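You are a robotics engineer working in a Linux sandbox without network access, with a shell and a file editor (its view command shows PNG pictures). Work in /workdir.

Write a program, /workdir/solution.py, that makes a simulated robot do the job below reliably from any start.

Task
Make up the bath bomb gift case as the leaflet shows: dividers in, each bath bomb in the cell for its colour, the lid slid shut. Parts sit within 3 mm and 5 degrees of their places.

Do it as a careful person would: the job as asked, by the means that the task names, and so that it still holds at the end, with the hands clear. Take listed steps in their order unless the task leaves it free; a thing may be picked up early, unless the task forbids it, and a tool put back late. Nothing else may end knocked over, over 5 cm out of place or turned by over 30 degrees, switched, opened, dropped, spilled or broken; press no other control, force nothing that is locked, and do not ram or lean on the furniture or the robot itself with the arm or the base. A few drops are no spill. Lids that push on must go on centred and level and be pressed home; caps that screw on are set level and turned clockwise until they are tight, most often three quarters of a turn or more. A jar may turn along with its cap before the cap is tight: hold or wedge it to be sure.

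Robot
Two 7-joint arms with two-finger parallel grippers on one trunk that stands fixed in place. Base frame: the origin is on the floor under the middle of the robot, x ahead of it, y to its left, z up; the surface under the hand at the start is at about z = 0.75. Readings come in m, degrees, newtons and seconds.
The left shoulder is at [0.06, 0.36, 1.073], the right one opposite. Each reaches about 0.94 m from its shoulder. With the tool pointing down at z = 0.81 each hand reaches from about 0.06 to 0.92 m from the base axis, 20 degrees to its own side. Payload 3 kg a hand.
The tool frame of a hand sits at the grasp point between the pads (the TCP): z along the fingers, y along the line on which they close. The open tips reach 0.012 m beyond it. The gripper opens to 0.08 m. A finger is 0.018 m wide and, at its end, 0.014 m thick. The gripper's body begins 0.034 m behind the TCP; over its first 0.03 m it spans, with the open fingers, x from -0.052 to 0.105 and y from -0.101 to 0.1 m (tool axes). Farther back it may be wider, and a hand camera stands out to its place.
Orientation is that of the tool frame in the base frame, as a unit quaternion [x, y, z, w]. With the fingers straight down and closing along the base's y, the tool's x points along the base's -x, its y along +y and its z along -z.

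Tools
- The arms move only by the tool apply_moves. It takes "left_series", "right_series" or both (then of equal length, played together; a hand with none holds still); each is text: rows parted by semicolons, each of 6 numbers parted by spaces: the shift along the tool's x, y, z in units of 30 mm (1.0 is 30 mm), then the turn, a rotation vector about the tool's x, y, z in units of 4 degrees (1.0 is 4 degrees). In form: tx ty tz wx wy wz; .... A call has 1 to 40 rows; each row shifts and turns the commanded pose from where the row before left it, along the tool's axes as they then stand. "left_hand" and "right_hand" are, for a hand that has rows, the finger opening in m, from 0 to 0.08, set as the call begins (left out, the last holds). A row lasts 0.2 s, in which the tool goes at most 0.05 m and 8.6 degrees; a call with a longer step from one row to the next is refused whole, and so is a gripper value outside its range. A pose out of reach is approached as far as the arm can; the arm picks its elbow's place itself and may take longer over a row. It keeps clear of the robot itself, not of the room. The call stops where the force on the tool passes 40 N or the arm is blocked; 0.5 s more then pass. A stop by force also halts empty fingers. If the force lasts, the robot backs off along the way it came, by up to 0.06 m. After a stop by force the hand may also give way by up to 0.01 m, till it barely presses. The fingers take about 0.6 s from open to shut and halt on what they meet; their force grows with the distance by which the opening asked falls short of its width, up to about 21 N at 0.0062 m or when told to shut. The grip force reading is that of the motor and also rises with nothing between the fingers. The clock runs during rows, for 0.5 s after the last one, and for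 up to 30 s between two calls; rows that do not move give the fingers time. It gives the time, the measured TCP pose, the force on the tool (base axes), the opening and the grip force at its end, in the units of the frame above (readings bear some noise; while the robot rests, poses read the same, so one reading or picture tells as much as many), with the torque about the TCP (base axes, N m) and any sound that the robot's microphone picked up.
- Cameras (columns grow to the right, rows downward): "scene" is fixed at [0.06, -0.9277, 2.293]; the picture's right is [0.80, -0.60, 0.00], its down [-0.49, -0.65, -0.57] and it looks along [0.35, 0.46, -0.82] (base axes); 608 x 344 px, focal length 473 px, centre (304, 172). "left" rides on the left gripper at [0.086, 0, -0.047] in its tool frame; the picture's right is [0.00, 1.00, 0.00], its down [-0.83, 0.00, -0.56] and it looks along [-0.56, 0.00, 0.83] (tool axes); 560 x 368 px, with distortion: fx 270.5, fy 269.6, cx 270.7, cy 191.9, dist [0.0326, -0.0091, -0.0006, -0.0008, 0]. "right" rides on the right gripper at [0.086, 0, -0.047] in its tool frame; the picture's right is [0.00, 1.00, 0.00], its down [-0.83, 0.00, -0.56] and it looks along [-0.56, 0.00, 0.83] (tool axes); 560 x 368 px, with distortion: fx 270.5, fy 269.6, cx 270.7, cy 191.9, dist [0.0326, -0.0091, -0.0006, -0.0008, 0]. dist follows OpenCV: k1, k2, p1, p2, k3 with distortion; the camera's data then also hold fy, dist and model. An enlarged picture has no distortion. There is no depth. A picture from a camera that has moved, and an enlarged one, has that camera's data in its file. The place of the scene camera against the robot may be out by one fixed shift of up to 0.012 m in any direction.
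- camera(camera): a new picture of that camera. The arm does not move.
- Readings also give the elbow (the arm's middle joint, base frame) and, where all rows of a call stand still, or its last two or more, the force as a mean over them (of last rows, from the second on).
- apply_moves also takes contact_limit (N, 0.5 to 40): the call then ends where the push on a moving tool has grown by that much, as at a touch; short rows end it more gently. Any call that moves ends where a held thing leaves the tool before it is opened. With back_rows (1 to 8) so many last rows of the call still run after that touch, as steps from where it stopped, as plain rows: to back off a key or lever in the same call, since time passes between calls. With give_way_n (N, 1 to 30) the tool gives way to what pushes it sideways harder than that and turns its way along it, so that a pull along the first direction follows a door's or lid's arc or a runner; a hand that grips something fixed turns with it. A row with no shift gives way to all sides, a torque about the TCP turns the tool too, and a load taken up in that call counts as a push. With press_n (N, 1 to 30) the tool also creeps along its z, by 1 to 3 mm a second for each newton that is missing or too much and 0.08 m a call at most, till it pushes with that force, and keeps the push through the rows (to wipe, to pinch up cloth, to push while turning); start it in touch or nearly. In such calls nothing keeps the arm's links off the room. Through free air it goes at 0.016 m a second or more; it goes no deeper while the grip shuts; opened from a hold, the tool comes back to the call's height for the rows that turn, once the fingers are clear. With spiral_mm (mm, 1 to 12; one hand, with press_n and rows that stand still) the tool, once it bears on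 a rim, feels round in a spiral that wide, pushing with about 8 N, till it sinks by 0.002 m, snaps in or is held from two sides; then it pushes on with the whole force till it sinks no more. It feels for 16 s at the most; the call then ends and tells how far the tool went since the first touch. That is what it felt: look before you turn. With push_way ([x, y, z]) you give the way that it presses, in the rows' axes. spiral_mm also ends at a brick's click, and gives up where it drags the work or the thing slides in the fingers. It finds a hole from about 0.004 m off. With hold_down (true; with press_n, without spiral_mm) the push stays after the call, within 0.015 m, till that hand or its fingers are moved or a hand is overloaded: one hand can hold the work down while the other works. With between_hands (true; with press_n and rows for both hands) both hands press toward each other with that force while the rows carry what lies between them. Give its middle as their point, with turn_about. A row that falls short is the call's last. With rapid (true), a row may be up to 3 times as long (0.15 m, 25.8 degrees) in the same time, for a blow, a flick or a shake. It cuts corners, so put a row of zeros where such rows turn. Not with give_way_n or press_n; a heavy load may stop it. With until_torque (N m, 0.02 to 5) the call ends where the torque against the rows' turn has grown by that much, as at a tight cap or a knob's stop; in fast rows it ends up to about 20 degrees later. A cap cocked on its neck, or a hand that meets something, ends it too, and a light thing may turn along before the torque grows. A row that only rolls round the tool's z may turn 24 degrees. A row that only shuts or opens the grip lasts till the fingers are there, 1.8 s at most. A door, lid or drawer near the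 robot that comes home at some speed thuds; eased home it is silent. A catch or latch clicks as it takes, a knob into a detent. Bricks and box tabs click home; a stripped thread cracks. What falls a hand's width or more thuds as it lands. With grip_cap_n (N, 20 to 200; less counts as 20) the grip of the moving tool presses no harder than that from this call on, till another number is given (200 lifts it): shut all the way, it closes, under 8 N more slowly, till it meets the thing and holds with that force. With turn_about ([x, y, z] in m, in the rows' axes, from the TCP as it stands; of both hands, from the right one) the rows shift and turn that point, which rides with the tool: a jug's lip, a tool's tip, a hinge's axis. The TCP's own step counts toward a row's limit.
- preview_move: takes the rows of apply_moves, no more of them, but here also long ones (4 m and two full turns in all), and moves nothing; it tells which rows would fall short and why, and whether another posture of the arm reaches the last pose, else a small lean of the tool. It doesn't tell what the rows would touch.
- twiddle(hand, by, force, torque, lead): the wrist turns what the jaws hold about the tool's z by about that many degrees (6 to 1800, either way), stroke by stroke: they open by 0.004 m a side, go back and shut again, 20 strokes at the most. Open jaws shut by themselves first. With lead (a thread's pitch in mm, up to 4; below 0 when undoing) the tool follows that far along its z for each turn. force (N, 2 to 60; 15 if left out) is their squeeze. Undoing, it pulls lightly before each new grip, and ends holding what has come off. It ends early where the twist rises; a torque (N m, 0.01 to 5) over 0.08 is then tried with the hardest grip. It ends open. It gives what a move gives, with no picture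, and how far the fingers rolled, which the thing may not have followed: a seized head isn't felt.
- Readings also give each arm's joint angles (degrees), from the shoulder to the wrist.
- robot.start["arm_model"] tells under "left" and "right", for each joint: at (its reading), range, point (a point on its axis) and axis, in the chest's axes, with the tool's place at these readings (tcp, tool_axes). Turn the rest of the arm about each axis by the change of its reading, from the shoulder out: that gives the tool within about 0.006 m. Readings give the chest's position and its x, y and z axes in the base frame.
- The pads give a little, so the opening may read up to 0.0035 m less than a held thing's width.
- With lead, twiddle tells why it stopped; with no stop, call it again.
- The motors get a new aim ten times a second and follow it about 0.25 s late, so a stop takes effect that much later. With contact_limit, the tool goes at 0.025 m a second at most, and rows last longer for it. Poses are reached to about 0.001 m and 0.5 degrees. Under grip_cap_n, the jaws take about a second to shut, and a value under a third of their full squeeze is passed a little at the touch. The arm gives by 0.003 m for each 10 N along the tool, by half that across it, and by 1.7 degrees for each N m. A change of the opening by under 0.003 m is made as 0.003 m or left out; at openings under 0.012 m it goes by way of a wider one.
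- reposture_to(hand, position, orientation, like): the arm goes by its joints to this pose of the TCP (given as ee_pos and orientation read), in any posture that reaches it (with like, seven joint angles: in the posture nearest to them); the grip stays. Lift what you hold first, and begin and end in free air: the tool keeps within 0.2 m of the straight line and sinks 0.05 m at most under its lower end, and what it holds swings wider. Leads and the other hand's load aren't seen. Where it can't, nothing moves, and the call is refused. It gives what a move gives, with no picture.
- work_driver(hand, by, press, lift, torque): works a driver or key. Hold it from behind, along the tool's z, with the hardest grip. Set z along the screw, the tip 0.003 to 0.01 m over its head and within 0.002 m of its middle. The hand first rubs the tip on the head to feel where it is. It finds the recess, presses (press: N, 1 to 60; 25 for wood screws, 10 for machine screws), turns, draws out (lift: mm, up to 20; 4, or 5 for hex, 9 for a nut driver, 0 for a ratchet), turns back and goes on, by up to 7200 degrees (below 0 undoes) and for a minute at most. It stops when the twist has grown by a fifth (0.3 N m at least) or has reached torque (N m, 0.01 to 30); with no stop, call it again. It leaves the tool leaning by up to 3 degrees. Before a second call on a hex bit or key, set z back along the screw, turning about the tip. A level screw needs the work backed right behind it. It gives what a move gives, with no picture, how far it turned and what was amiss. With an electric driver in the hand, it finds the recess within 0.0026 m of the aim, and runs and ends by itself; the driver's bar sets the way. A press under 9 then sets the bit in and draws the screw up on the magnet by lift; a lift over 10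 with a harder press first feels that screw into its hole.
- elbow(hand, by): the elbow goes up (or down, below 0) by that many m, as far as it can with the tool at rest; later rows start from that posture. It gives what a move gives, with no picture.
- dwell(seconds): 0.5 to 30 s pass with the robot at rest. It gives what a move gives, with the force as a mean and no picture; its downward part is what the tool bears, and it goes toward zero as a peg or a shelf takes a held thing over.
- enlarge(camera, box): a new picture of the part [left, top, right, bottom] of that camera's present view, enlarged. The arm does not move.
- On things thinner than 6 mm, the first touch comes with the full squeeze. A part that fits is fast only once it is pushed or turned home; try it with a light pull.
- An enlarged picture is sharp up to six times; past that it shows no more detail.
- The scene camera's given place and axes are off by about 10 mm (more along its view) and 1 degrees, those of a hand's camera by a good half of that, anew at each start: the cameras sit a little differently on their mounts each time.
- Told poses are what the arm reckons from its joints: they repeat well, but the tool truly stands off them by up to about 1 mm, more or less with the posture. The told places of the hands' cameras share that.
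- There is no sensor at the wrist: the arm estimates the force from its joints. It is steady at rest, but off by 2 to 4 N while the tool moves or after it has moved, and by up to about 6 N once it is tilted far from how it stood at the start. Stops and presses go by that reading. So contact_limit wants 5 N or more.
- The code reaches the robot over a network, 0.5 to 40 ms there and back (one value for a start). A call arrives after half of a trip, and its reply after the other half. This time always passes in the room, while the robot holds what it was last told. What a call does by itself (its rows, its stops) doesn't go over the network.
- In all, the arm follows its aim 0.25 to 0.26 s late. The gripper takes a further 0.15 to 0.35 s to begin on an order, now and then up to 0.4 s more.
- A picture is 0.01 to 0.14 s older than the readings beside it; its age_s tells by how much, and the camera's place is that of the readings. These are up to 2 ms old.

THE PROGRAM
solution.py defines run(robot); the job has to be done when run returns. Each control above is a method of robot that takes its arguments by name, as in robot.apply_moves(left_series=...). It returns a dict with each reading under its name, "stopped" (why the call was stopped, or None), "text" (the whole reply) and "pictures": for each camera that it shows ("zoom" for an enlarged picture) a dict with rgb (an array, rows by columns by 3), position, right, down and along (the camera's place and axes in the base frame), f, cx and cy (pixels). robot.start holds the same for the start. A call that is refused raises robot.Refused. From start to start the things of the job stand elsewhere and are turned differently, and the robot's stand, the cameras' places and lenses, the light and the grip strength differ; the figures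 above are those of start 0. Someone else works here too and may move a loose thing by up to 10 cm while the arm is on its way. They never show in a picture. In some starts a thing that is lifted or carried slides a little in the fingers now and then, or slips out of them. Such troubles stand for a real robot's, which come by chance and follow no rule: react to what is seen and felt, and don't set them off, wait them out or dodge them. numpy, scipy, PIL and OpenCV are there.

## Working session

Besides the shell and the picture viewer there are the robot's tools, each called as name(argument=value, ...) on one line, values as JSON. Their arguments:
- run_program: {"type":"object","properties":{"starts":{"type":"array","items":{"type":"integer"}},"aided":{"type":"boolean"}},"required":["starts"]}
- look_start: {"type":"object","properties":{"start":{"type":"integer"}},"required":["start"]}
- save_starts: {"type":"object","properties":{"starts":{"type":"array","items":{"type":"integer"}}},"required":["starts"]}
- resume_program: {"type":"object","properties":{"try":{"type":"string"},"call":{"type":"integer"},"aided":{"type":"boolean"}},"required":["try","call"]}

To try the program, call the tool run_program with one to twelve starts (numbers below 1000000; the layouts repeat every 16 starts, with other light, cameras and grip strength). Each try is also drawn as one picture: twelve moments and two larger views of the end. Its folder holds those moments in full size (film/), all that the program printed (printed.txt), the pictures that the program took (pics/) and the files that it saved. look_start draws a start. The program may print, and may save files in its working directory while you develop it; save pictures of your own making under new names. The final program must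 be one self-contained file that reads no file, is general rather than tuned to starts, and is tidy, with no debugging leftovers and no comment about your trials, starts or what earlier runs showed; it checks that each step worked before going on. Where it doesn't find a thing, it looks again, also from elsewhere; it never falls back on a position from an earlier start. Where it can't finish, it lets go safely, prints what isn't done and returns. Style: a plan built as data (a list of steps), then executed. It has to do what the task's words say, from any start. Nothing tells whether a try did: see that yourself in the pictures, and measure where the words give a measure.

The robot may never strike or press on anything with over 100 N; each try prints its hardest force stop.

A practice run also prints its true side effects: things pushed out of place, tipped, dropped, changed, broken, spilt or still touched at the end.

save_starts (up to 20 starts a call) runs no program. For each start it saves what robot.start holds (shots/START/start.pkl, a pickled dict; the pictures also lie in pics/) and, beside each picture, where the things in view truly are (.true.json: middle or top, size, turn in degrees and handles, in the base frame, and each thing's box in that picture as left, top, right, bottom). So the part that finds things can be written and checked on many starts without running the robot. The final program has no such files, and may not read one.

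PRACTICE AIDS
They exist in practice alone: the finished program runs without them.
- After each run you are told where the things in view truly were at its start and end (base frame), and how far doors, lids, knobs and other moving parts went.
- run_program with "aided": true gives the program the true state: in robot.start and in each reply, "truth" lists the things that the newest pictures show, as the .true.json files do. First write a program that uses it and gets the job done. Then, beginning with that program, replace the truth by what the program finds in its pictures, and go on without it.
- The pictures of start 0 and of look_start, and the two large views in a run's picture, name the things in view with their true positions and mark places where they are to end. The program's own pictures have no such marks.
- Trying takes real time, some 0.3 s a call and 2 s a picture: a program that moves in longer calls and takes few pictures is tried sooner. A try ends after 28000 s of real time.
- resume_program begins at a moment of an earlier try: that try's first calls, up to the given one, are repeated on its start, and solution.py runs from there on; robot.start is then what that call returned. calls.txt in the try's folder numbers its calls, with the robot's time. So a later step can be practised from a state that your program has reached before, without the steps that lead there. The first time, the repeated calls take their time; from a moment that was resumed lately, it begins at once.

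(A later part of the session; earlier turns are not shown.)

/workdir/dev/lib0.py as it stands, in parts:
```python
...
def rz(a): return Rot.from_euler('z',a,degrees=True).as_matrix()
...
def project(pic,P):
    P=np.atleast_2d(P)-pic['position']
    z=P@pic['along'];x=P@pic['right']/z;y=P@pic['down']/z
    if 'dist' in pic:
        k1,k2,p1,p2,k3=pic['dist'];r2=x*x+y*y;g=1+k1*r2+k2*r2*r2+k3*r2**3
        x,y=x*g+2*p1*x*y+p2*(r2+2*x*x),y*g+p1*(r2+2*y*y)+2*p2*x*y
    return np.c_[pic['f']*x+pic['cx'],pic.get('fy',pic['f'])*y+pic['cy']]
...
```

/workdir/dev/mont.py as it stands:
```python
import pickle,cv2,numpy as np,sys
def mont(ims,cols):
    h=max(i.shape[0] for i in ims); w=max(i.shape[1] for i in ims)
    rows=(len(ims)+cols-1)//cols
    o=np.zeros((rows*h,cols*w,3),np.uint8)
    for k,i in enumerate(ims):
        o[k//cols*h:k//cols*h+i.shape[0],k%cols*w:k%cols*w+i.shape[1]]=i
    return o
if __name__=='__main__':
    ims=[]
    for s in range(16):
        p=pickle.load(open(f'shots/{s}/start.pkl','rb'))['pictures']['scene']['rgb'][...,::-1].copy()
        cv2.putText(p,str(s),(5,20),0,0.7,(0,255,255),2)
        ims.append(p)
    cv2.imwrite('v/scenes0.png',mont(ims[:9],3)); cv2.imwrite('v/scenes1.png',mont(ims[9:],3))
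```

View /workdir/v/a.png

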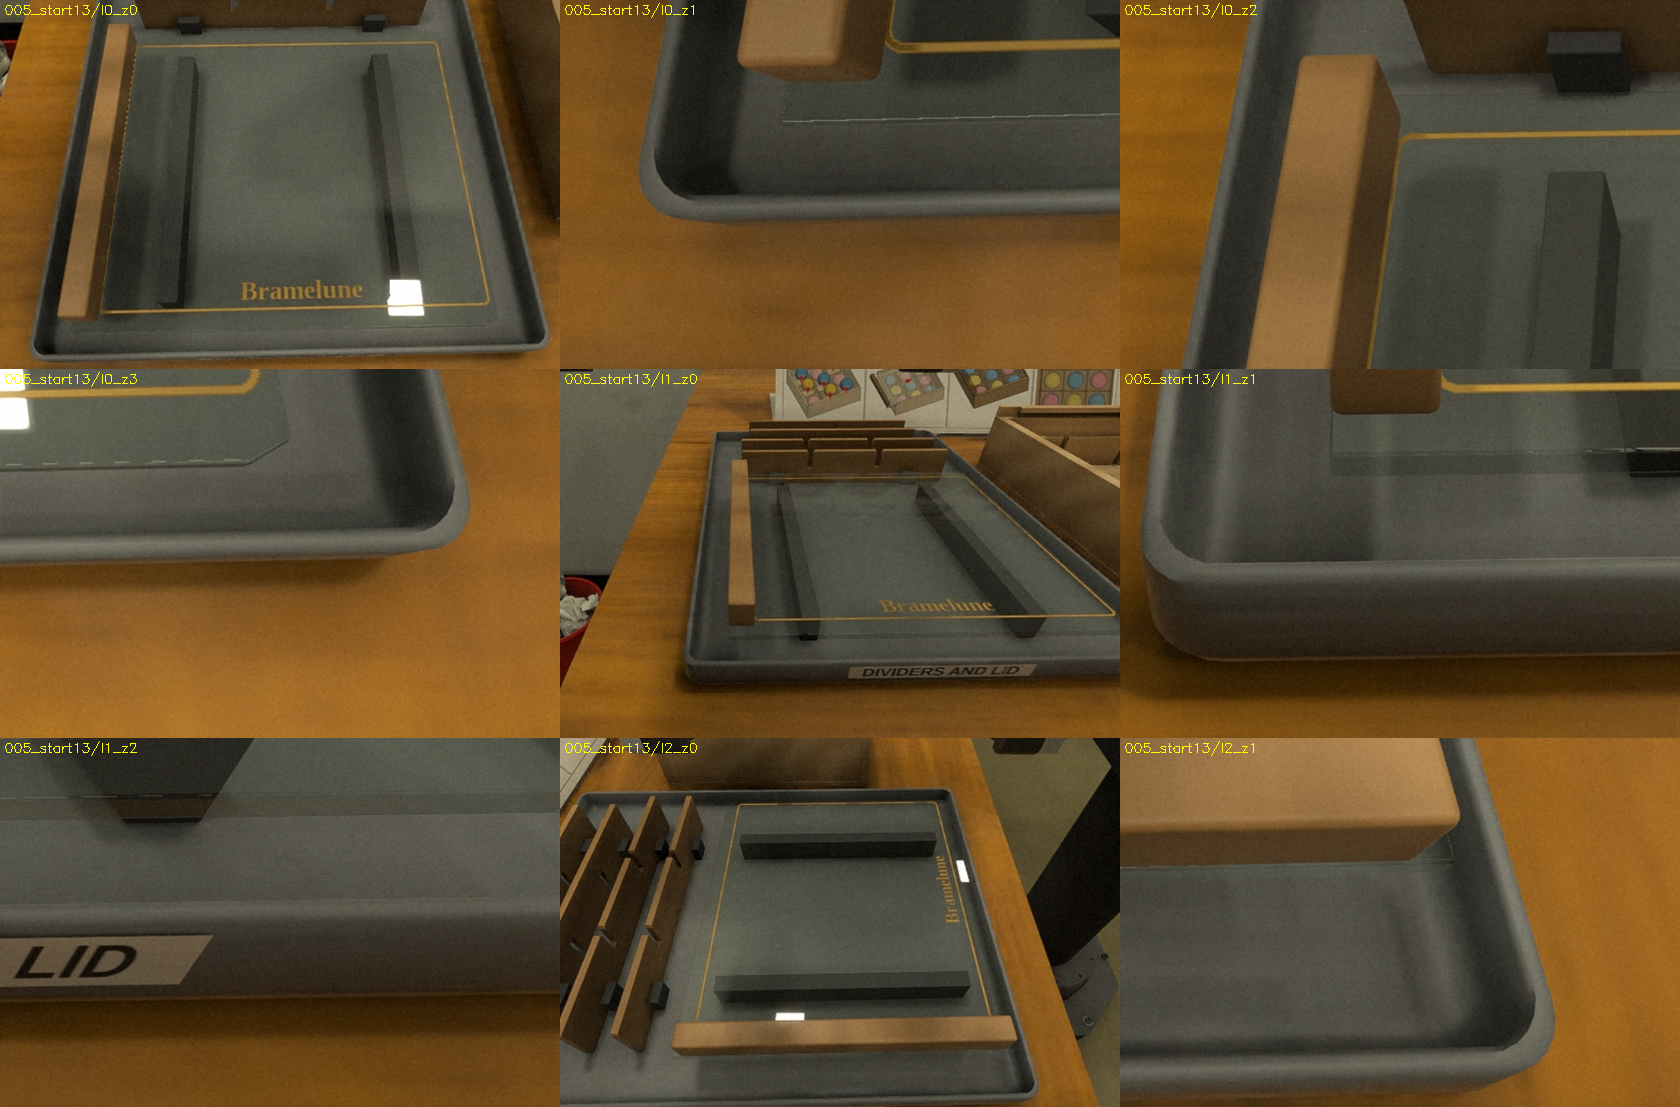

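View /workdir/v/b.png

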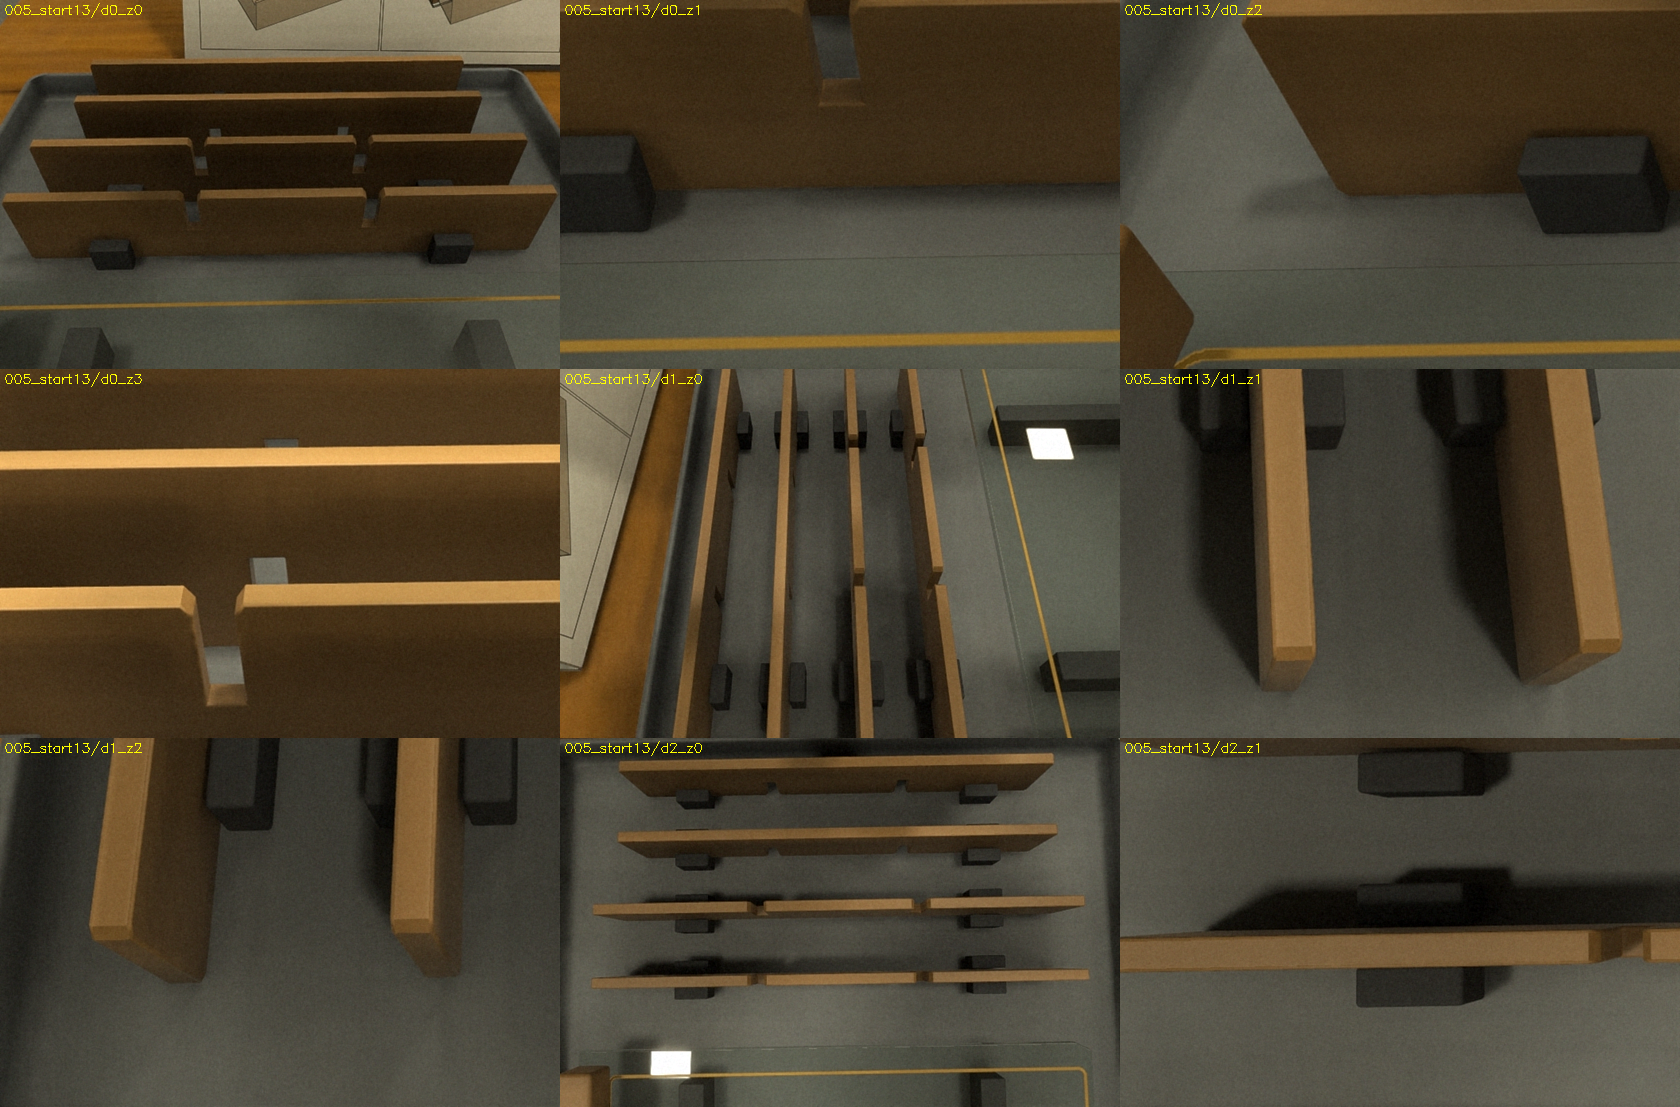

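View /workdir/v/c.png

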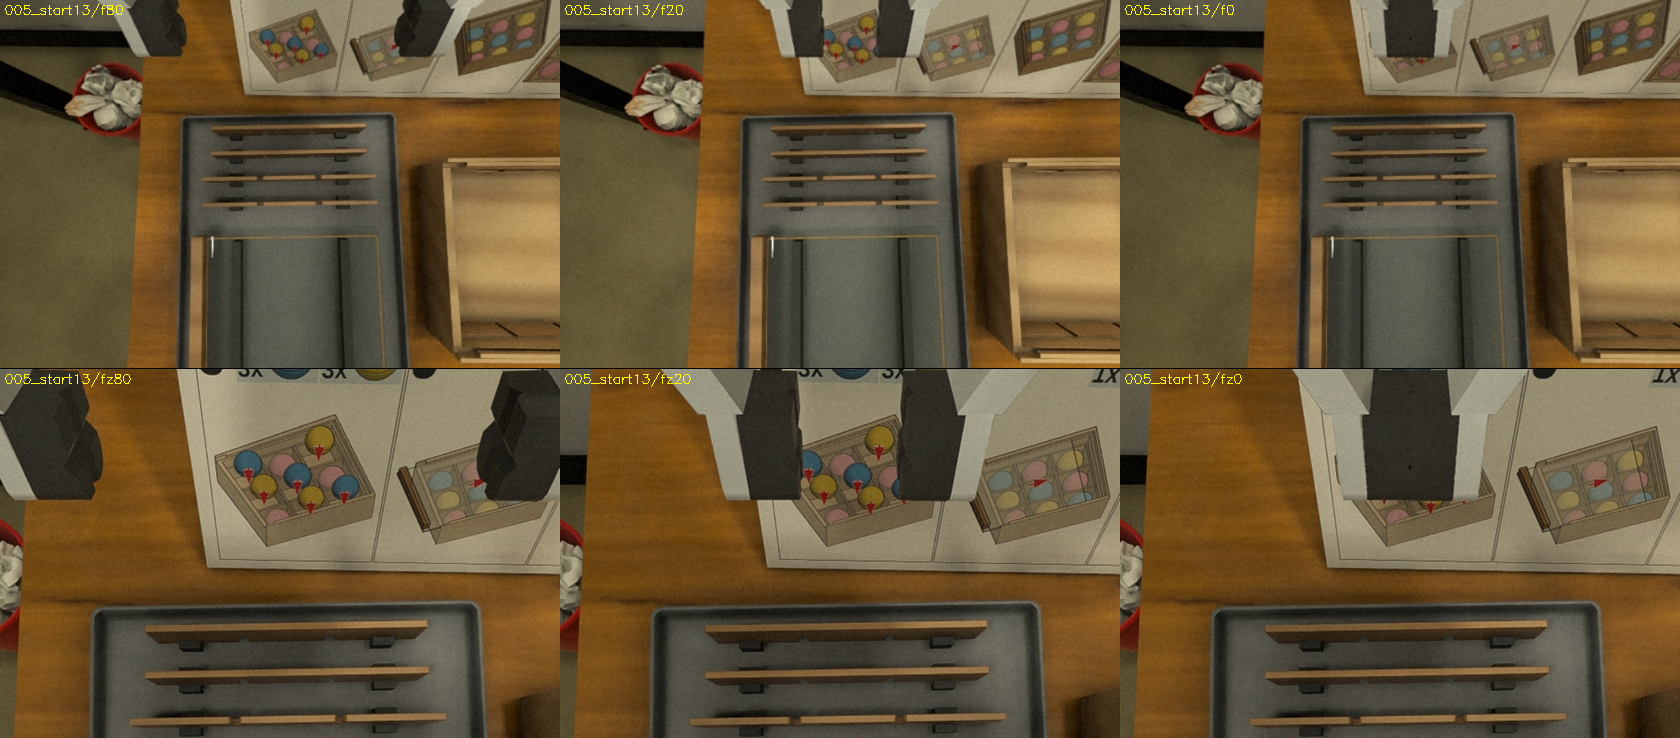

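```bash
cd /workdir; cat > dev/ba.py <<'E'
import sys,glob; sys.path.insert(0,'/workdir/dev')
from lib0 import *
from scipy.optimize import least_squares
def load(run,pat='*'):
    return {f.split('/')[-1][:-4]:pickle.load(open(f,'rb')) for f in sorted(glob.glob(f'/workdir/runs/{run}/{pat}.pkl'))}
def norm(pic,uv):
    K=np.array([[pic['f'],0,pic['cx']],[0,pic.get('fy',pic['f']),pic['cy']],[0,0,1]])
    return cv2.undistortPoints(np.array(uv,float).reshape(-1,1,2),K,np.array(pic.get('dist',np.zeros(5)))).reshape(-1,2)
def camRT(pic,cal=np.zeros(6)):
    R=np.c_[pic['right'],pic['down'],pic['along']]; U,_,V=np.linalg.svd(R); R=U@V
    return R@Rot.from_rotvec(cal[3:]).as_matrix(), pic['position']+R@cal[:3]
if __name__=='__main__':
    D=load('005_start13')
    # relation of zoom and plain picture: pixel conventions
    for a in ['c0','c1','l0','d0']:
        p=D[a]['pic']
        for k in (0,1,2):
            z=D[f'{a}_z{k}']['pic']
            h,w=z['rgb'].shape[:2]
            U,V=np.meshgrid(np.arange(w),np.arange(h))
            d=np.c_[(U.ravel()-z['cx'])/z['f'],(V.ravel()-z['cy'])/z['f'],np.ones(U.size)]
            P=p['position']+d@np.array([p['right'],p['down'],p['along']])
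            uv=project(p,P).reshape(h,w,2).astype(np.float32)
            g=cv2.remap(p['rgb'][...,1].astype(np.float32),uv[...,0],uv[...,1],cv2.INTER_CUBIC)
            s=z['f']/p['f']
            t=cv2.GaussianBlur(z['rgb'][...,1].astype(np.float32),(0,0),s*0.6)
            M=np.eye(2,3,dtype=np.float32)
            cc,M=cv2.findTransformECC(t,g,M,cv2.MOTION_TRANSLATION)
            print(a,k,round(s,2),z['rgb'].shape,np.round(M[:,2],2),'expected if centre at .5:',round(-0.5*s+0.5,2),np.round((z['position']-p['position'])*1e3,2),round(cc,3))
E
python3 dev/ba.py
```

```text
c0 0 1.7 (369, 560, 3) [-0.32 -0.1 ] expected if centre at .5: -0.35 [0. 0. 0.] 0.995
c0 1 5.95 (369, 560, 3) [-1.61 -1.69] expected if centre at .5: -2.47 [0. 0. 0.] 0.982
c0 2 5.96 (369, 560, 3) [-0.93 -0.71] expected if centre at .5: -2.48 [0. 0. 0.] 0.983
c1 0 1.56 (369, 560, 3) [-0.29 -0.17] expected if centre at .5: -0.28 [0. 0. 0.] 0.993
c1 1 6.02 (369, 560, 3) [-1.65 -2.31] expected if centre at .5: -2.51 [0. 0. 0.] 0.986
c1 2 5.94 (369, 560, 3) [-1.52  0.04] expected if centre at .5: -2.47 [0. 0. 0.] 0.986
l0 0 1.7 (369, 560, 3) [-0.36 -0.2 ] expected if centre at .5: -0.35 [0. 0. 0.] 0.992
l0 1 5.97 (369, 560, 3) [-2.04 -1.72] expected if centre at .5: -2.49 [0. 0. 0.] 0.979
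l0 2 6.0 (369, 560, 3) [-2.07  0.09] expected if centre at .5: -2.5 [0. 0. 0.] 0.986
d0 0 1.88 (369, 560, 3) [-0.33 -0.34] expected if centre at .5: -0.44 [0. 0. 0.] 0.996
d0 1 5.95 (369, 560, 3) [-0.37 -1.75] expected if centre at .5: -2.47 [-0.1  0.   0. ] 0.986
d0 2 5.96 (369, 560, 3) [-1.93 -2.24] expected if centre at .5: -2.48 [-0.1  0.   0. ] 0.986
```

```bash
cd /workdir; cat > dev/met.py <<'E'
import sys; sys.path.insert(0,'/workdir/dev')
from ba import *
from scipy.ndimage import map_coordinates, gaussian_filter1d
def proj(pic,cal,P,dv=None):
    R,c=camRT(pic,cal)
    if dv is not None: c=c+dv[:3]; R=Rot.from_rotvec(dv[3:]).as_matrix()@R
    Q=(P-c)@R
    return np.c_[pic['f']*Q[:,0]/Q[:,2]+pic['cx']-.5,pic['f']*Q[:,1]/Q[:,2]+pic['cy']-.5]
def hidden(c,P,boxes):
    d=P-c; out=np.zeros(len(P),bool); L=np.linalg.norm(d,axis=1)
    for lo,hi in boxes:
        lo=np.array(lo)+0.25;hi=np.array(hi)-0.25
        with np.errstate(all='ignore'):
            a=(lo-c)/d;b=(hi-c)/d
        t0=np.minimum(a,b).max(1);t1=np.maximum(a,b).min(1)
        out|=(t0<t1)&(t0<1)&(t1>0)
    return out
G0=dict(hx=94,hy=103,ix=86,iy=95,rx=90,ry=99,lipx=86,lipy=83,lipz=58,ledge=52,top=63,lx=83,ly=92,lz=35,floor=5,sx=28,sy=31,sw=5.5,cy=0,iy2=95)
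def case(g):
    g=type('G',(),g); B=[];E=[]
    B.append(((-g.hx,-g.hy,0),(g.hx,g.hy,g.floor)))
    def bx(x0,x1,y0,y1,z0,z1): B.append(((min(x0,x1),min(y0,y1),z0),(max(x0,x1),max(y0,y1),z1)))
    for s in(1,-1):
        bx(s*g.ix,s*g.hx,-g.hy,g.hy,0,g.ledge); bx(s*g.rx,s*g.hx,-g.hy,g.hy,0,g.top); bx(s*g.lipx,s*g.hx,-g.hy,g.lipy,g.lipz,g.top)
        bx(-g.hx,g.hx,s*g.iy,s*g.hy,0,g.ledge)
        for a,b in((-g.iy,-g.sy-g.sw/2),(-g.sy+g.sw/2,g.sy-g.sw/2),(g.sy+g.sw/2,g.iy)):
            bx(s*g.lx,s*g.hx,a,b,0,g.lz); E.append(('liner',(s*g.lx,a+3,g.lz),(s*g.lx,b-3,g.lz)));E.append(('floor',(s*g.lx,a+5,g.floor),(s*g.lx,b-5,g.floor)))
        for a,b in((-g.ix,-g.sx-g.sw/2),(-g.sx+g.sw/2,g.sx-g.sw/2),(g.sx+g.sw/2,g.ix)):
            bx(a,b,s*g.ly,s*g.hy,0,g.lz); E.append(('liner',(a+3,s*g.ly,g.lz),(b-3,s*g.ly,g.lz)));E.append(('floor',(a+5,s*g.ly,g.floor),(b-5,s*g.ly,g.floor)))
        for t in(1,-1):
            for w in(1,-1):
                E.append(('slot',(s*g.lx,t*g.sy+w*g.sw/2,g.floor+2),(s*g.lx,t*g.sy+w*g.sw/2,g.lz-2)))
                E.append(('slot',(t*g.sx+w*g.sw/2,s*g.ly,g.floor+2),(t*g.sx+w*g.sw/2,s*g.ly,g.lz-2)))
            E.append(('vert',(s*g.hx,t*g.hy,3),(s*g.hx,t*g.hy,g.ledge)))
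        E.append(('outer',(s*g.hx,-g.hy+2,g.top),(s*g.hx,g.hy-2,g.top)))
        E.append(('lip',(s*g.lipx,-g.ry+2,g.top),(s*g.lipx,g.lipy-2,g.top)))
        E.append(('lipb',(s*g.lipx,-g.ry+2,g.lipz),(s*g.lipx,g.lipy-2,g.lipz)))
        E.append(('lipe',(s*g.lipx,g.lipy,g.lipz+1),(s*g.lipx,g.lipy,g.top-1)))
        E.append(('lipe',(s*(g.lipx+1),g.lipy,g.top),(s*(g.rx-1),g.lipy,g.top)))
        E.append(('rail',(s*g.rx,g.lipy+2,g.top),(s*g.rx,g.hy-2,g.top)))
        E.append(('railb',(s*g.rx,g.hy,g.ledge+1),(s*g.rx,g.hy,g.top-1)))
        E.append(('ledge',(s*g.ix,-g.iy+2,g.ledge),(s*g.ix,g.iy-2,g.ledge)))
        E.append(('wall',(-g.ix+2,s*g.iy,g.ledge),(g.ix-2,s*g.iy,g.ledge)))
    bx(-g.hx,g.hx,-g.hy,-g.ry,0,g.top)
    E.append(('wallo',(-g.ix,g.hy,g.ledge),(g.ix,g.hy,g.ledge)))
    E.append(('outer',(-g.hx+2,-g.hy,g.top),(g.hx-2,-g.hy,g.top)))
    E.append(('end',(-g.lipx+2,-g.ry,g.top),(g.lipx-2,-g.ry,g.top)))
    return B,E
def toworld(pose,P): return (np.array(P)*1e-3)@rz(pose[3]).T+pose[:3]
def toobj(pose,P): return (P-pose[:3])@rz(pose[3])*1e3
def samples(E,step=2.0):
    I=[];T=[]
    for k,(n,a,b) in enumerate(E):
        m=max(2,int(np.linalg.norm(np.subtract(a,b))/step)); I+=[k]*m;T+=list((np.arange(m)+.5)/m)
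    return np.array(I),np.array(T)
def pts(E,I,T):
    A=np.array([e[1] for e in E],float)[I];B=np.array([e[2] for e in E],float)[I]
    return A+(B-A)*T[:,None],(B-A)/np.linalg.norm(B-A,axis=1)[:,None]
def measure(pic,cal,dv,pose,B,E,I,T,rmm):
    P,Tn=pts(E,I,T); R,c=camRT(pic,cal); co=toobj(pose,c)
    W=toworld(pose,P); u=proj(pic,cal,W,dv); t=proj(pic,cal,toworld(pose,P+Tn),dv)-u
    tl=np.linalg.norm(t,axis=1); t/=tl[:,None]; n=np.c_[-t[:,1],t[:,0]]
    sc=pic['f']/np.median(np.linalg.norm(P-co,axis=1)) # px/mm
    r=max(2.5,rmm*sc)
    ok=~hidden(co,P,B)&(u>r+3).all(1)&(u[:,0]<556-r)&(u[:,1]<365-r)&(tl>0.3*sc)
    k=np.where(ok)[0]
    img=cv2.GaussianBlur(np.log(pic['rgb'].astype(np.float32)@np.array([.1,.4,.5],np.float32)+15),(0,0),max(0.8,sc*0.22))
    s=np.arange(-r,r+.01,0.25); a=np.linspace(-1,1,5)*sc*0.7
    X=u[k,None,None]+s[None,:,None,None]*n[k,None,None]+a[None,None,:,None]*t[k,None,None]
    prof=map_coordinates(img,[X[...,1],X[...,0]],order=3,mode='nearest').mean(2)
    g=np.abs(np.gradient(prof,axis=1))*4*max(1,sc*0.3)
    j=g.argmax(1); good=(j>0)&(j<len(s)-1)&(g.max(1)>0.03)
    k=k[good]
    return k,u[k]+s[j[good],None]*n[k],n[k],sc
def draw(pic,cal,dv,pose,B,E,S=1):
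    I,T=samples(E,0.5);P,_=pts(E,I,T);R,c=camRT(pic,cal)
    u=proj(pic,cal,toworld(pose,P),dv)[~hidden(toobj(pose,c),P,B)]
    im=pic['rgb'][...,::-1].copy()
    for x,y in np.round(u).astype(int):
        if 0<=x<560 and 0<=y<369: im[y,x]=(255,255,0)
    return im
def fit(pics,model,G,free,pose,cal,radii,freepose=(0,1,2,3),freecal=True,dvs=None,per=True):
    names=sorted({k.split('_')[0] for k in pics}); dvs=dvs or {n:np.zeros(6) for n in names}
    for rmm,fr in radii:
        B,E=model(G); I,T=samples(E)
        M={k:measure(p,cal,dvs[k.split('_')[0]],pose,B,E,I,T,rmm) for k,p in pics.items()}
        fr=free if fr else []
        def un(x):
            g=dict(G); g.update({n:G[n]+x[10+i] for i,n in enumerate(fr)})
            d={n:x[10+len(fr)+6*i:16+len(fr)+6*i]*1e-3 for i,n in enumerate(names)} if per else dvs
            return pose+x[:4]*[1e-3,1e-3,1e-3,1]*np.isin(range(4),freepose),cal+x[4:10]*1e-3*freecal,g,d
        def res(x,split=False):
            po,ca,g,d=un(x); P,_=pts(model(g)[1],I,T); W=toworld(po,P); out=[]
            for k,(i,uv,n,sc) in M.items():
                out.append(((proj(pics[k],ca,W[i],d[k.split('_')[0]])-uv)*n).sum(1)/sc)
            if split:return out
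            return np.r_[np.concatenate(out),x[:10]*1e-3,x[10:10+len(fr)]*0.03,x[10+len(fr):]*0.3]
        x=least_squares(res,np.zeros(10+len(fr)+6*len(names)*per),loss='cauchy',f_scale=max(0.15,rmm/5),max_nfev=12).x
        r=np.concatenate(res(x,True)); pose,cal,G,dvs=un(x)
        print(rmm,len(r),'mad',np.median(abs(r)).round(3),np.round(pose,5),np.round(cal*1e3,2))
    print({k:round(float(G[k]),2) for k in free})
    return G,pose,cal,dvs
if __name__=='__main__':
    D=load('005_start13','c*_z*'); pics={k:v['pic'] for k,v in D.items()}
    pose=np.array([0.59,0.109,0.75,1.]);cal=np.zeros(6)
    Eo=lambda g:(case(g)[0],[e for e in case(g)[1] if e[0] in('outer','vert','wallo')])
    from mont import mont
    B,E=case(G0)
    cv2.imwrite('v/a.png',mont([draw(pics[k],cal,None,pose,B,E)[::-1,::-1] for k in pics if k.endswith('z0')][:6],3))
E
python3 dev/met.py
```

```text
(no output)
```

View /workdir/v/a.png

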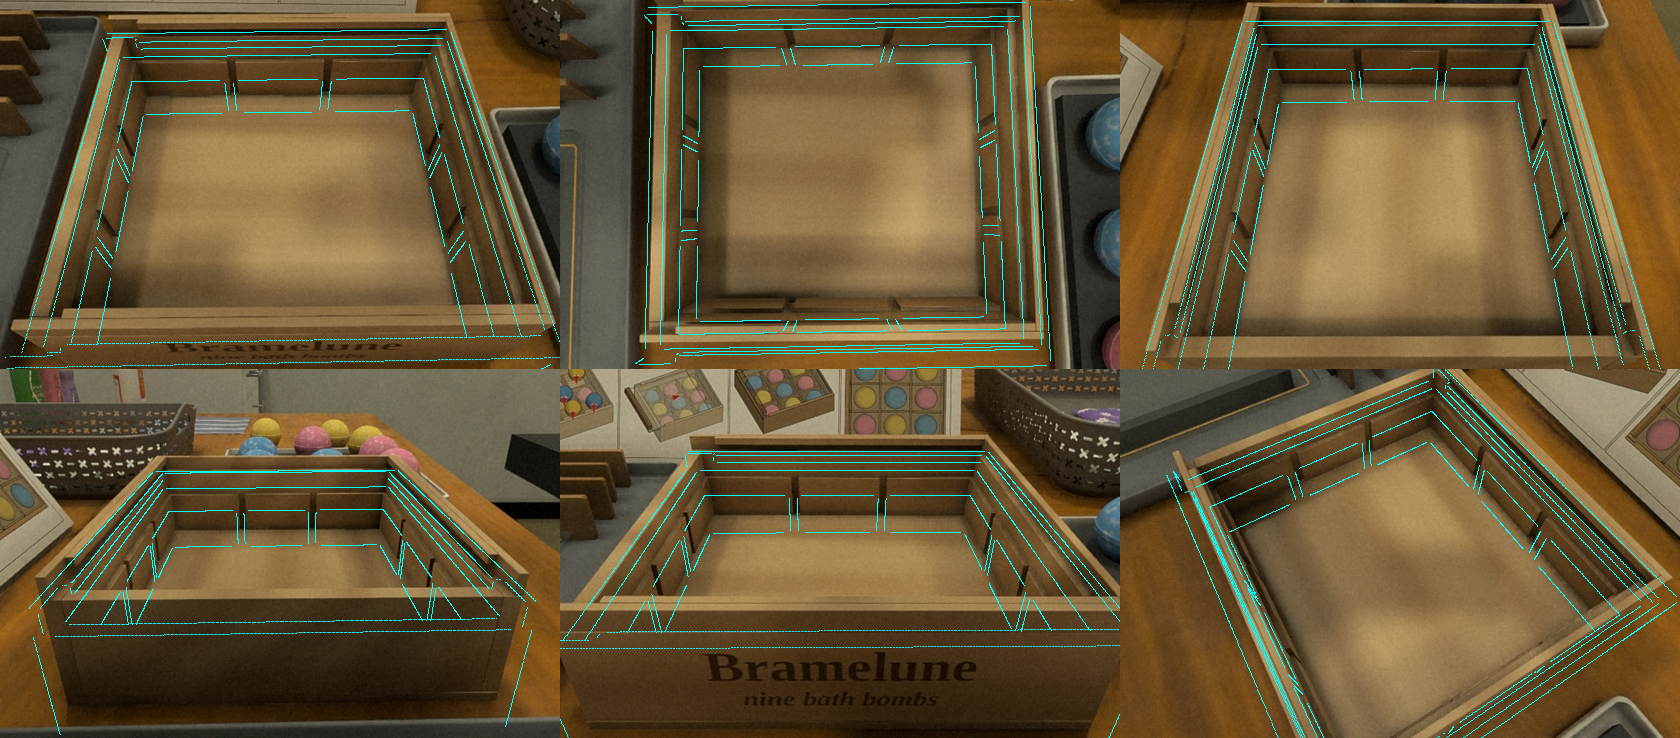

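```bash
cd /workdir; cat > dev/met1.py <<'E'
import sys; sys.path.insert(0,'/workdir/dev')
from met import *
from mont import mont
D=load('005_start13','c*_z*'); pics={k:v['pic'] for k,v in D.items()}
obs={'c0_z0':[((113,16),(94,103)),((449,14),(94,-103)),((12,328),(-94,103)),((555,322),(-94,-103))],
'c2_z0':[((128,3),(94,-103)),((433,4),(-94,-103)),((27,350),(94,103)),((534,349),(-94,103))],
'c3_z0':[((36,208),(94,103)),((527,204),(-94,103)),((159,88),(94,-103)),((398,87),(-94,-103))],
'c1_z0':[((80,342),(-94,103)),((483,337),(-94,-103))]}
def res(x):
    pose=np.array([0.59,0.109,0.75,1.])+x[:4]*[1e-3,1e-3,1e-3,1]
    return np.r_[np.concatenate([(proj(pics[k],x[4:]*1e-3,toworld(pose,[[*p,63] for u,p in o]))-(np.array([559,368])-[u for u,p in o])).ravel() for k,o in obs.items()]),x[:3],x[4:]*0.02]
s=least_squares(res,np.zeros(10)); print(s.x.round(2),s.fun.round(1))
pose=np.array([0.59,0.109,0.75,1.])+s.x[:4]*[1e-3,1e-3,1e-3,1];cal=s.x[4:]*1e-3
free=['hx','ix','iy','rx','ry','lipx','lipy','lipz','ledge','lx','ly','lz','floor','sx','sy','sw']
G,pose,cal,dvs=fit({k:p for k,p in pics.items() if k.endswith('z0')},case,G0,free,pose,cal,[(2,0),(2,1),(1.5,1)],per=False)
G,pose,cal,dvs=fit(pics,case,G,free,pose,cal,[(1.5,1),(1.2,1),(1,1),(0.8,1)])
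for k,v in dvs.items():print(k,(v*1e3).round(2))
pickle.dump((G,pose,cal,dvs),open('dev/met1.pkl','wb'))
B,E=case(G)
cv2.imwrite('v/a.png',mont([draw(pics[k],cal,dvs[k[:2]],pose,B,E)[::-1,::-1] for k in ['c0_z0','c0_z1','c0_z2','c2_z1','c3_z1','c4_z1','c4_z2','c5_z1','c1_z3']],3))
E
time python3 dev/met1.py
```

```text
[ -0.02  -0.27   0.15  -0.72   0.5  -10.47  -6.96   5.34   0.87   3.27] [ 2.3  0.  -0.4  0.4 -0.7  0.8  0.7 -0.6 -0.7 -1.   0.4 -0.9  0.7  1.1
 -0.   0.2  0.  -0.7 -1.2  0.4  1.  -0.1  0.5  0.9 -1.1  0.7 -0.7 -1.5
 -0.  -0.3  0.1  0.  -0.2 -0.1  0.1  0.   0.1]
2 9801 mad 0.261 [0.58978 0.10863 0.74999 0.59246] [  0.4  -10.19  -5.32   8.    -0.86  -1.36]
2 10398 mad 0.142 [0.58987 0.10871 0.74982 0.60238] [  0.2  -10.34  -5.31   7.04  -0.05  -0.98]
1.5 10600 mad 0.151 [0.58987 0.1087  0.74982 0.60368] [  0.23 -10.35  -5.3    7.    -0.14  -0.99]
{'hx': 93.98, 'ix': 86.62, 'iy': 94.98, 'rx': 90.07, 'ry': 99.13, 'lipx': 86.08, 'lipy': 84.99, 'lipz': 58.28, 'ledge': 53.13, 'lx': 83.03, 'ly': 92.02, 'lz': 34.71, 'floor': 5.56, 'sx': 28.27, 'sy': 31.24, 'sw': 5.13}
1.5 13796 mad 0.104 [0.58968 0.10863 0.74991 0.59193] [  0.19 -10.25  -5.49   7.6   -0.52  -1.12]
1.2 13820 mad 0.138 [0.58968 0.10864 0.74991 0.58996] [  0.18 -10.26  -5.49   7.55  -0.49  -1.07]
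1 13904 mad 0.139 [0.5897  0.10864 0.74992 0.59949] [  0.17 -10.28  -5.5    7.43  -0.41  -1.21]
0.8 13899 mad 0.132 [0.58969 0.10864 0.74996 0.59587] [  0.17 -10.3   -5.51   7.28  -0.43  -1.16]
{'hx': 93.96, 'ix': 86.74, 'iy': 95.04, 'rx': 90.05, 'ry': 99.1, 'lipx': 86.04, 'lipy': 84.96, 'lipz': 58.36, 'ledge': 52.99, 'lx': 83.07, 'ly': 92.06, 'lz': 34.73, 'floor': 5.38, 'sx': 28.27, 'sy': 31.24, 'sw': 5.16}
c0 [ 0.16  0.18 -0.03 -0.02  0.65 -0.27]
c1 [-0.1  -0.06 -0.1  -0.17  0.37 -0.21]
c2 [ 0.12 -0.2   0.02  0.16  0.32 -0.17]
c3 [-0.11  0.16 -0.   -0.31  0.7   0.08]
c4 [-0.04  0.05  0.12  0.32  0.08  0.03]
c5 [ 0.29 -0.12  0.15  0.33  2.28  0.49]
c6 [-0.31 -0.01 -0.15  0.52 -0.6   0.2 ]
real	0m14.163s
user	0m21.434s
sys	0m0.291s
```

View /workdir/v/a.png

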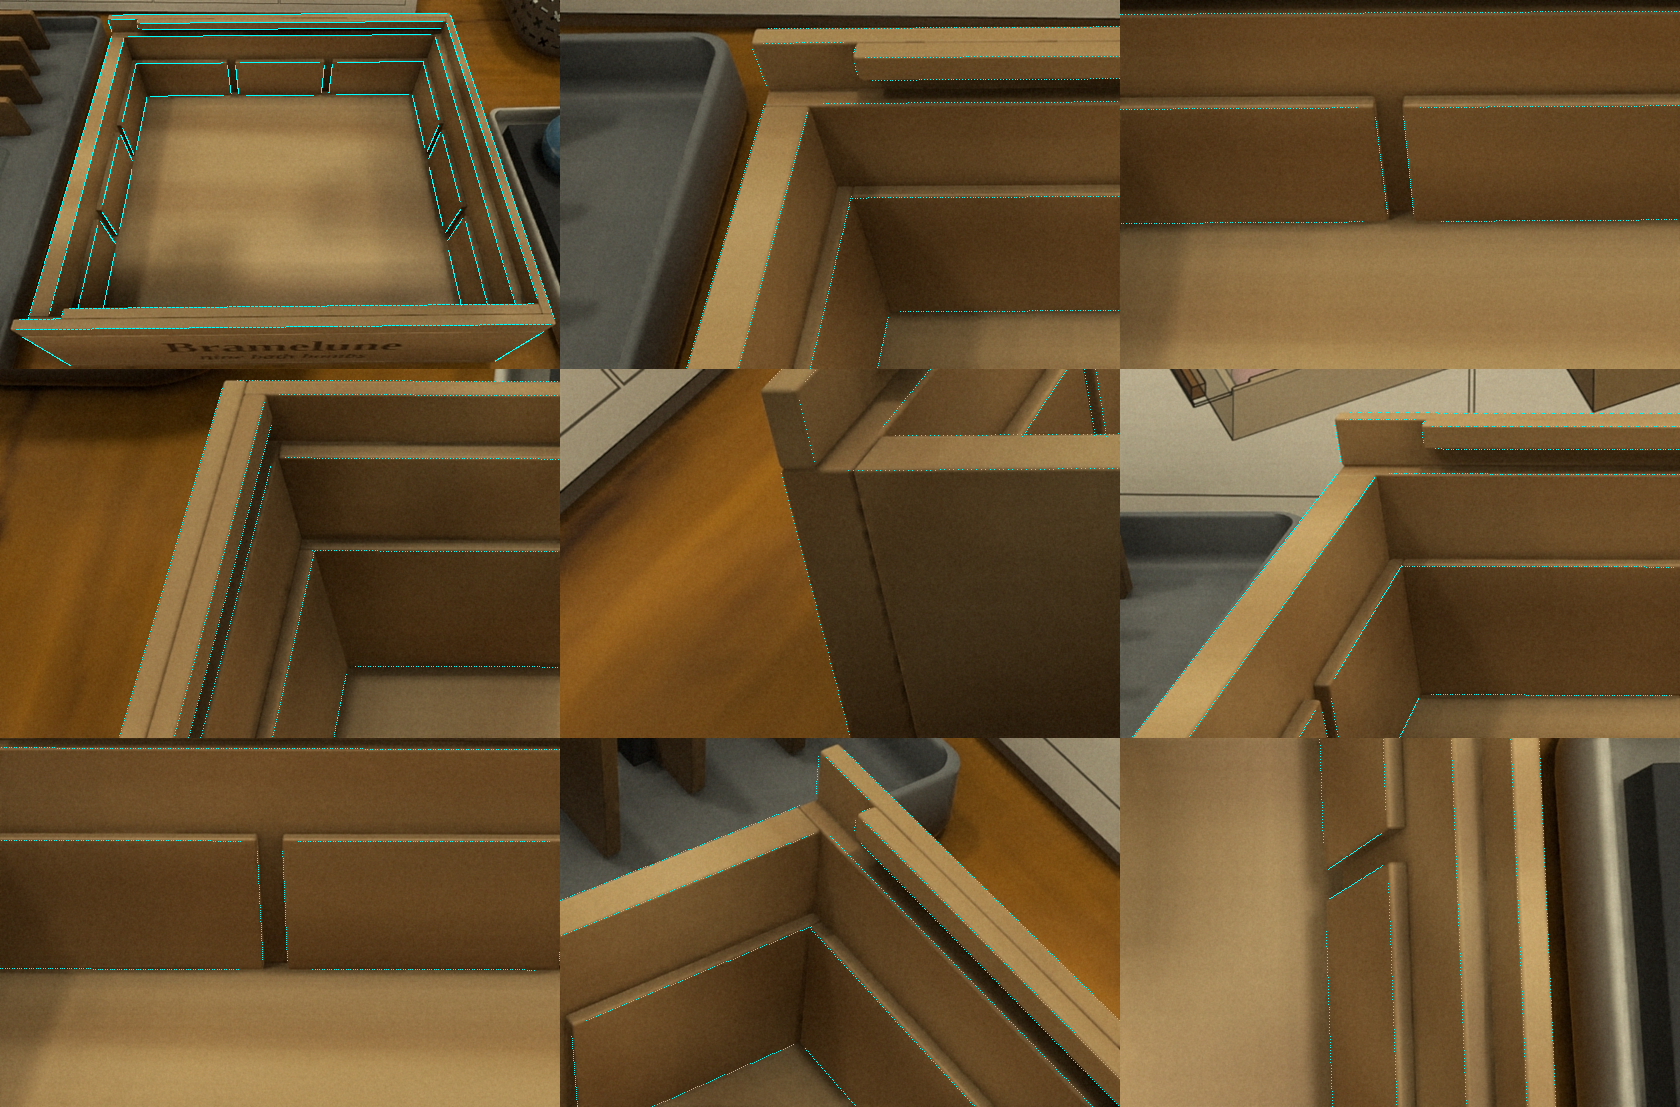

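```bash
cd /workdir; cat > dev/met2.py <<'E'
import sys; sys.path.insert(0,'/workdir/dev')
from met import *
from mont import mont
_,_,cal,_=pickle.load(open('dev/met1.pkl','rb'))
D=load('005_start13','l*_z*'); pics={k:v['pic'] for k,v in D.items()}
def lid(g):
    g=type('G',(),g);B=[];E=[]
    B.append(((-g.bx,g.b0,g.t),(g.bx,g.b1,20)))
    for s in(1,-1):
        E+=[('h',(s*g.bx,g.b0+2,20),(s*g.bx,g.b1-2,20))]
        for y in(g.b0,g.b1):E+=[('v',(s*g.bx,y,g.t+2),(s*g.bx,y,18))]
        E+=[('g',(s*g.gx,g.g0+4,g.gz),(s*g.gx,g.g1-4,g.gz)),('g',(s*g.gxi,g.g0+4,g.gz),(s*g.gxi,g.g1-4,g.gz))]
    for y in(g.b0,g.b1):E+=[('h',(-g.bx+2,y,20),(g.bx-2,y,20)),('hb',(-g.bx+2,y,g.t),(g.bx-2,y,g.t))]
    for y in(g.g0,g.g0i):E+=[('g',(-g.gx+4,y,g.gz),(g.gx-4,y,g.gz))]
    E+=[('p',(-89,-100.5,3),(-89,100.5,3))][:0]
    return B,E
def lidall(g):
    B,E=lid(g); g=type('G',(),g)
    for z in(0,3):
        c=[(89,100.5),(89,-95.5),(84,-100.5),(-84,-100.5),(-89,-95.5),(-89,100.5)]
        E+=[('p',(*c[i],z),(*c[(i+1)%6],z)) for i in range(6)]
    return B,E
G=dict(bx=80,b0=88.5,b1=100.5,t=3,gx=78,gxi=76.8,g0=-90,g0i=-88.8,g1=86,gz=3)
pose=np.array([0.521,0.367,0.772,1.])
B,E=lidall(G)
ks=['l0_z0','l0_z1','l0_z2','l0_z3','l0_z4','l2_z0','l2_z1','l1_z1','l2_z3']
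cv2.imwrite('v/a.png',mont([draw(pics[k],cal,None,pose,B,E)[::-1,::-1] for k in ks],3))
E
time python3 dev/met2.py
```

```text
real	0m0.725s
user	0m0.809s
sys	0m0.079s
```

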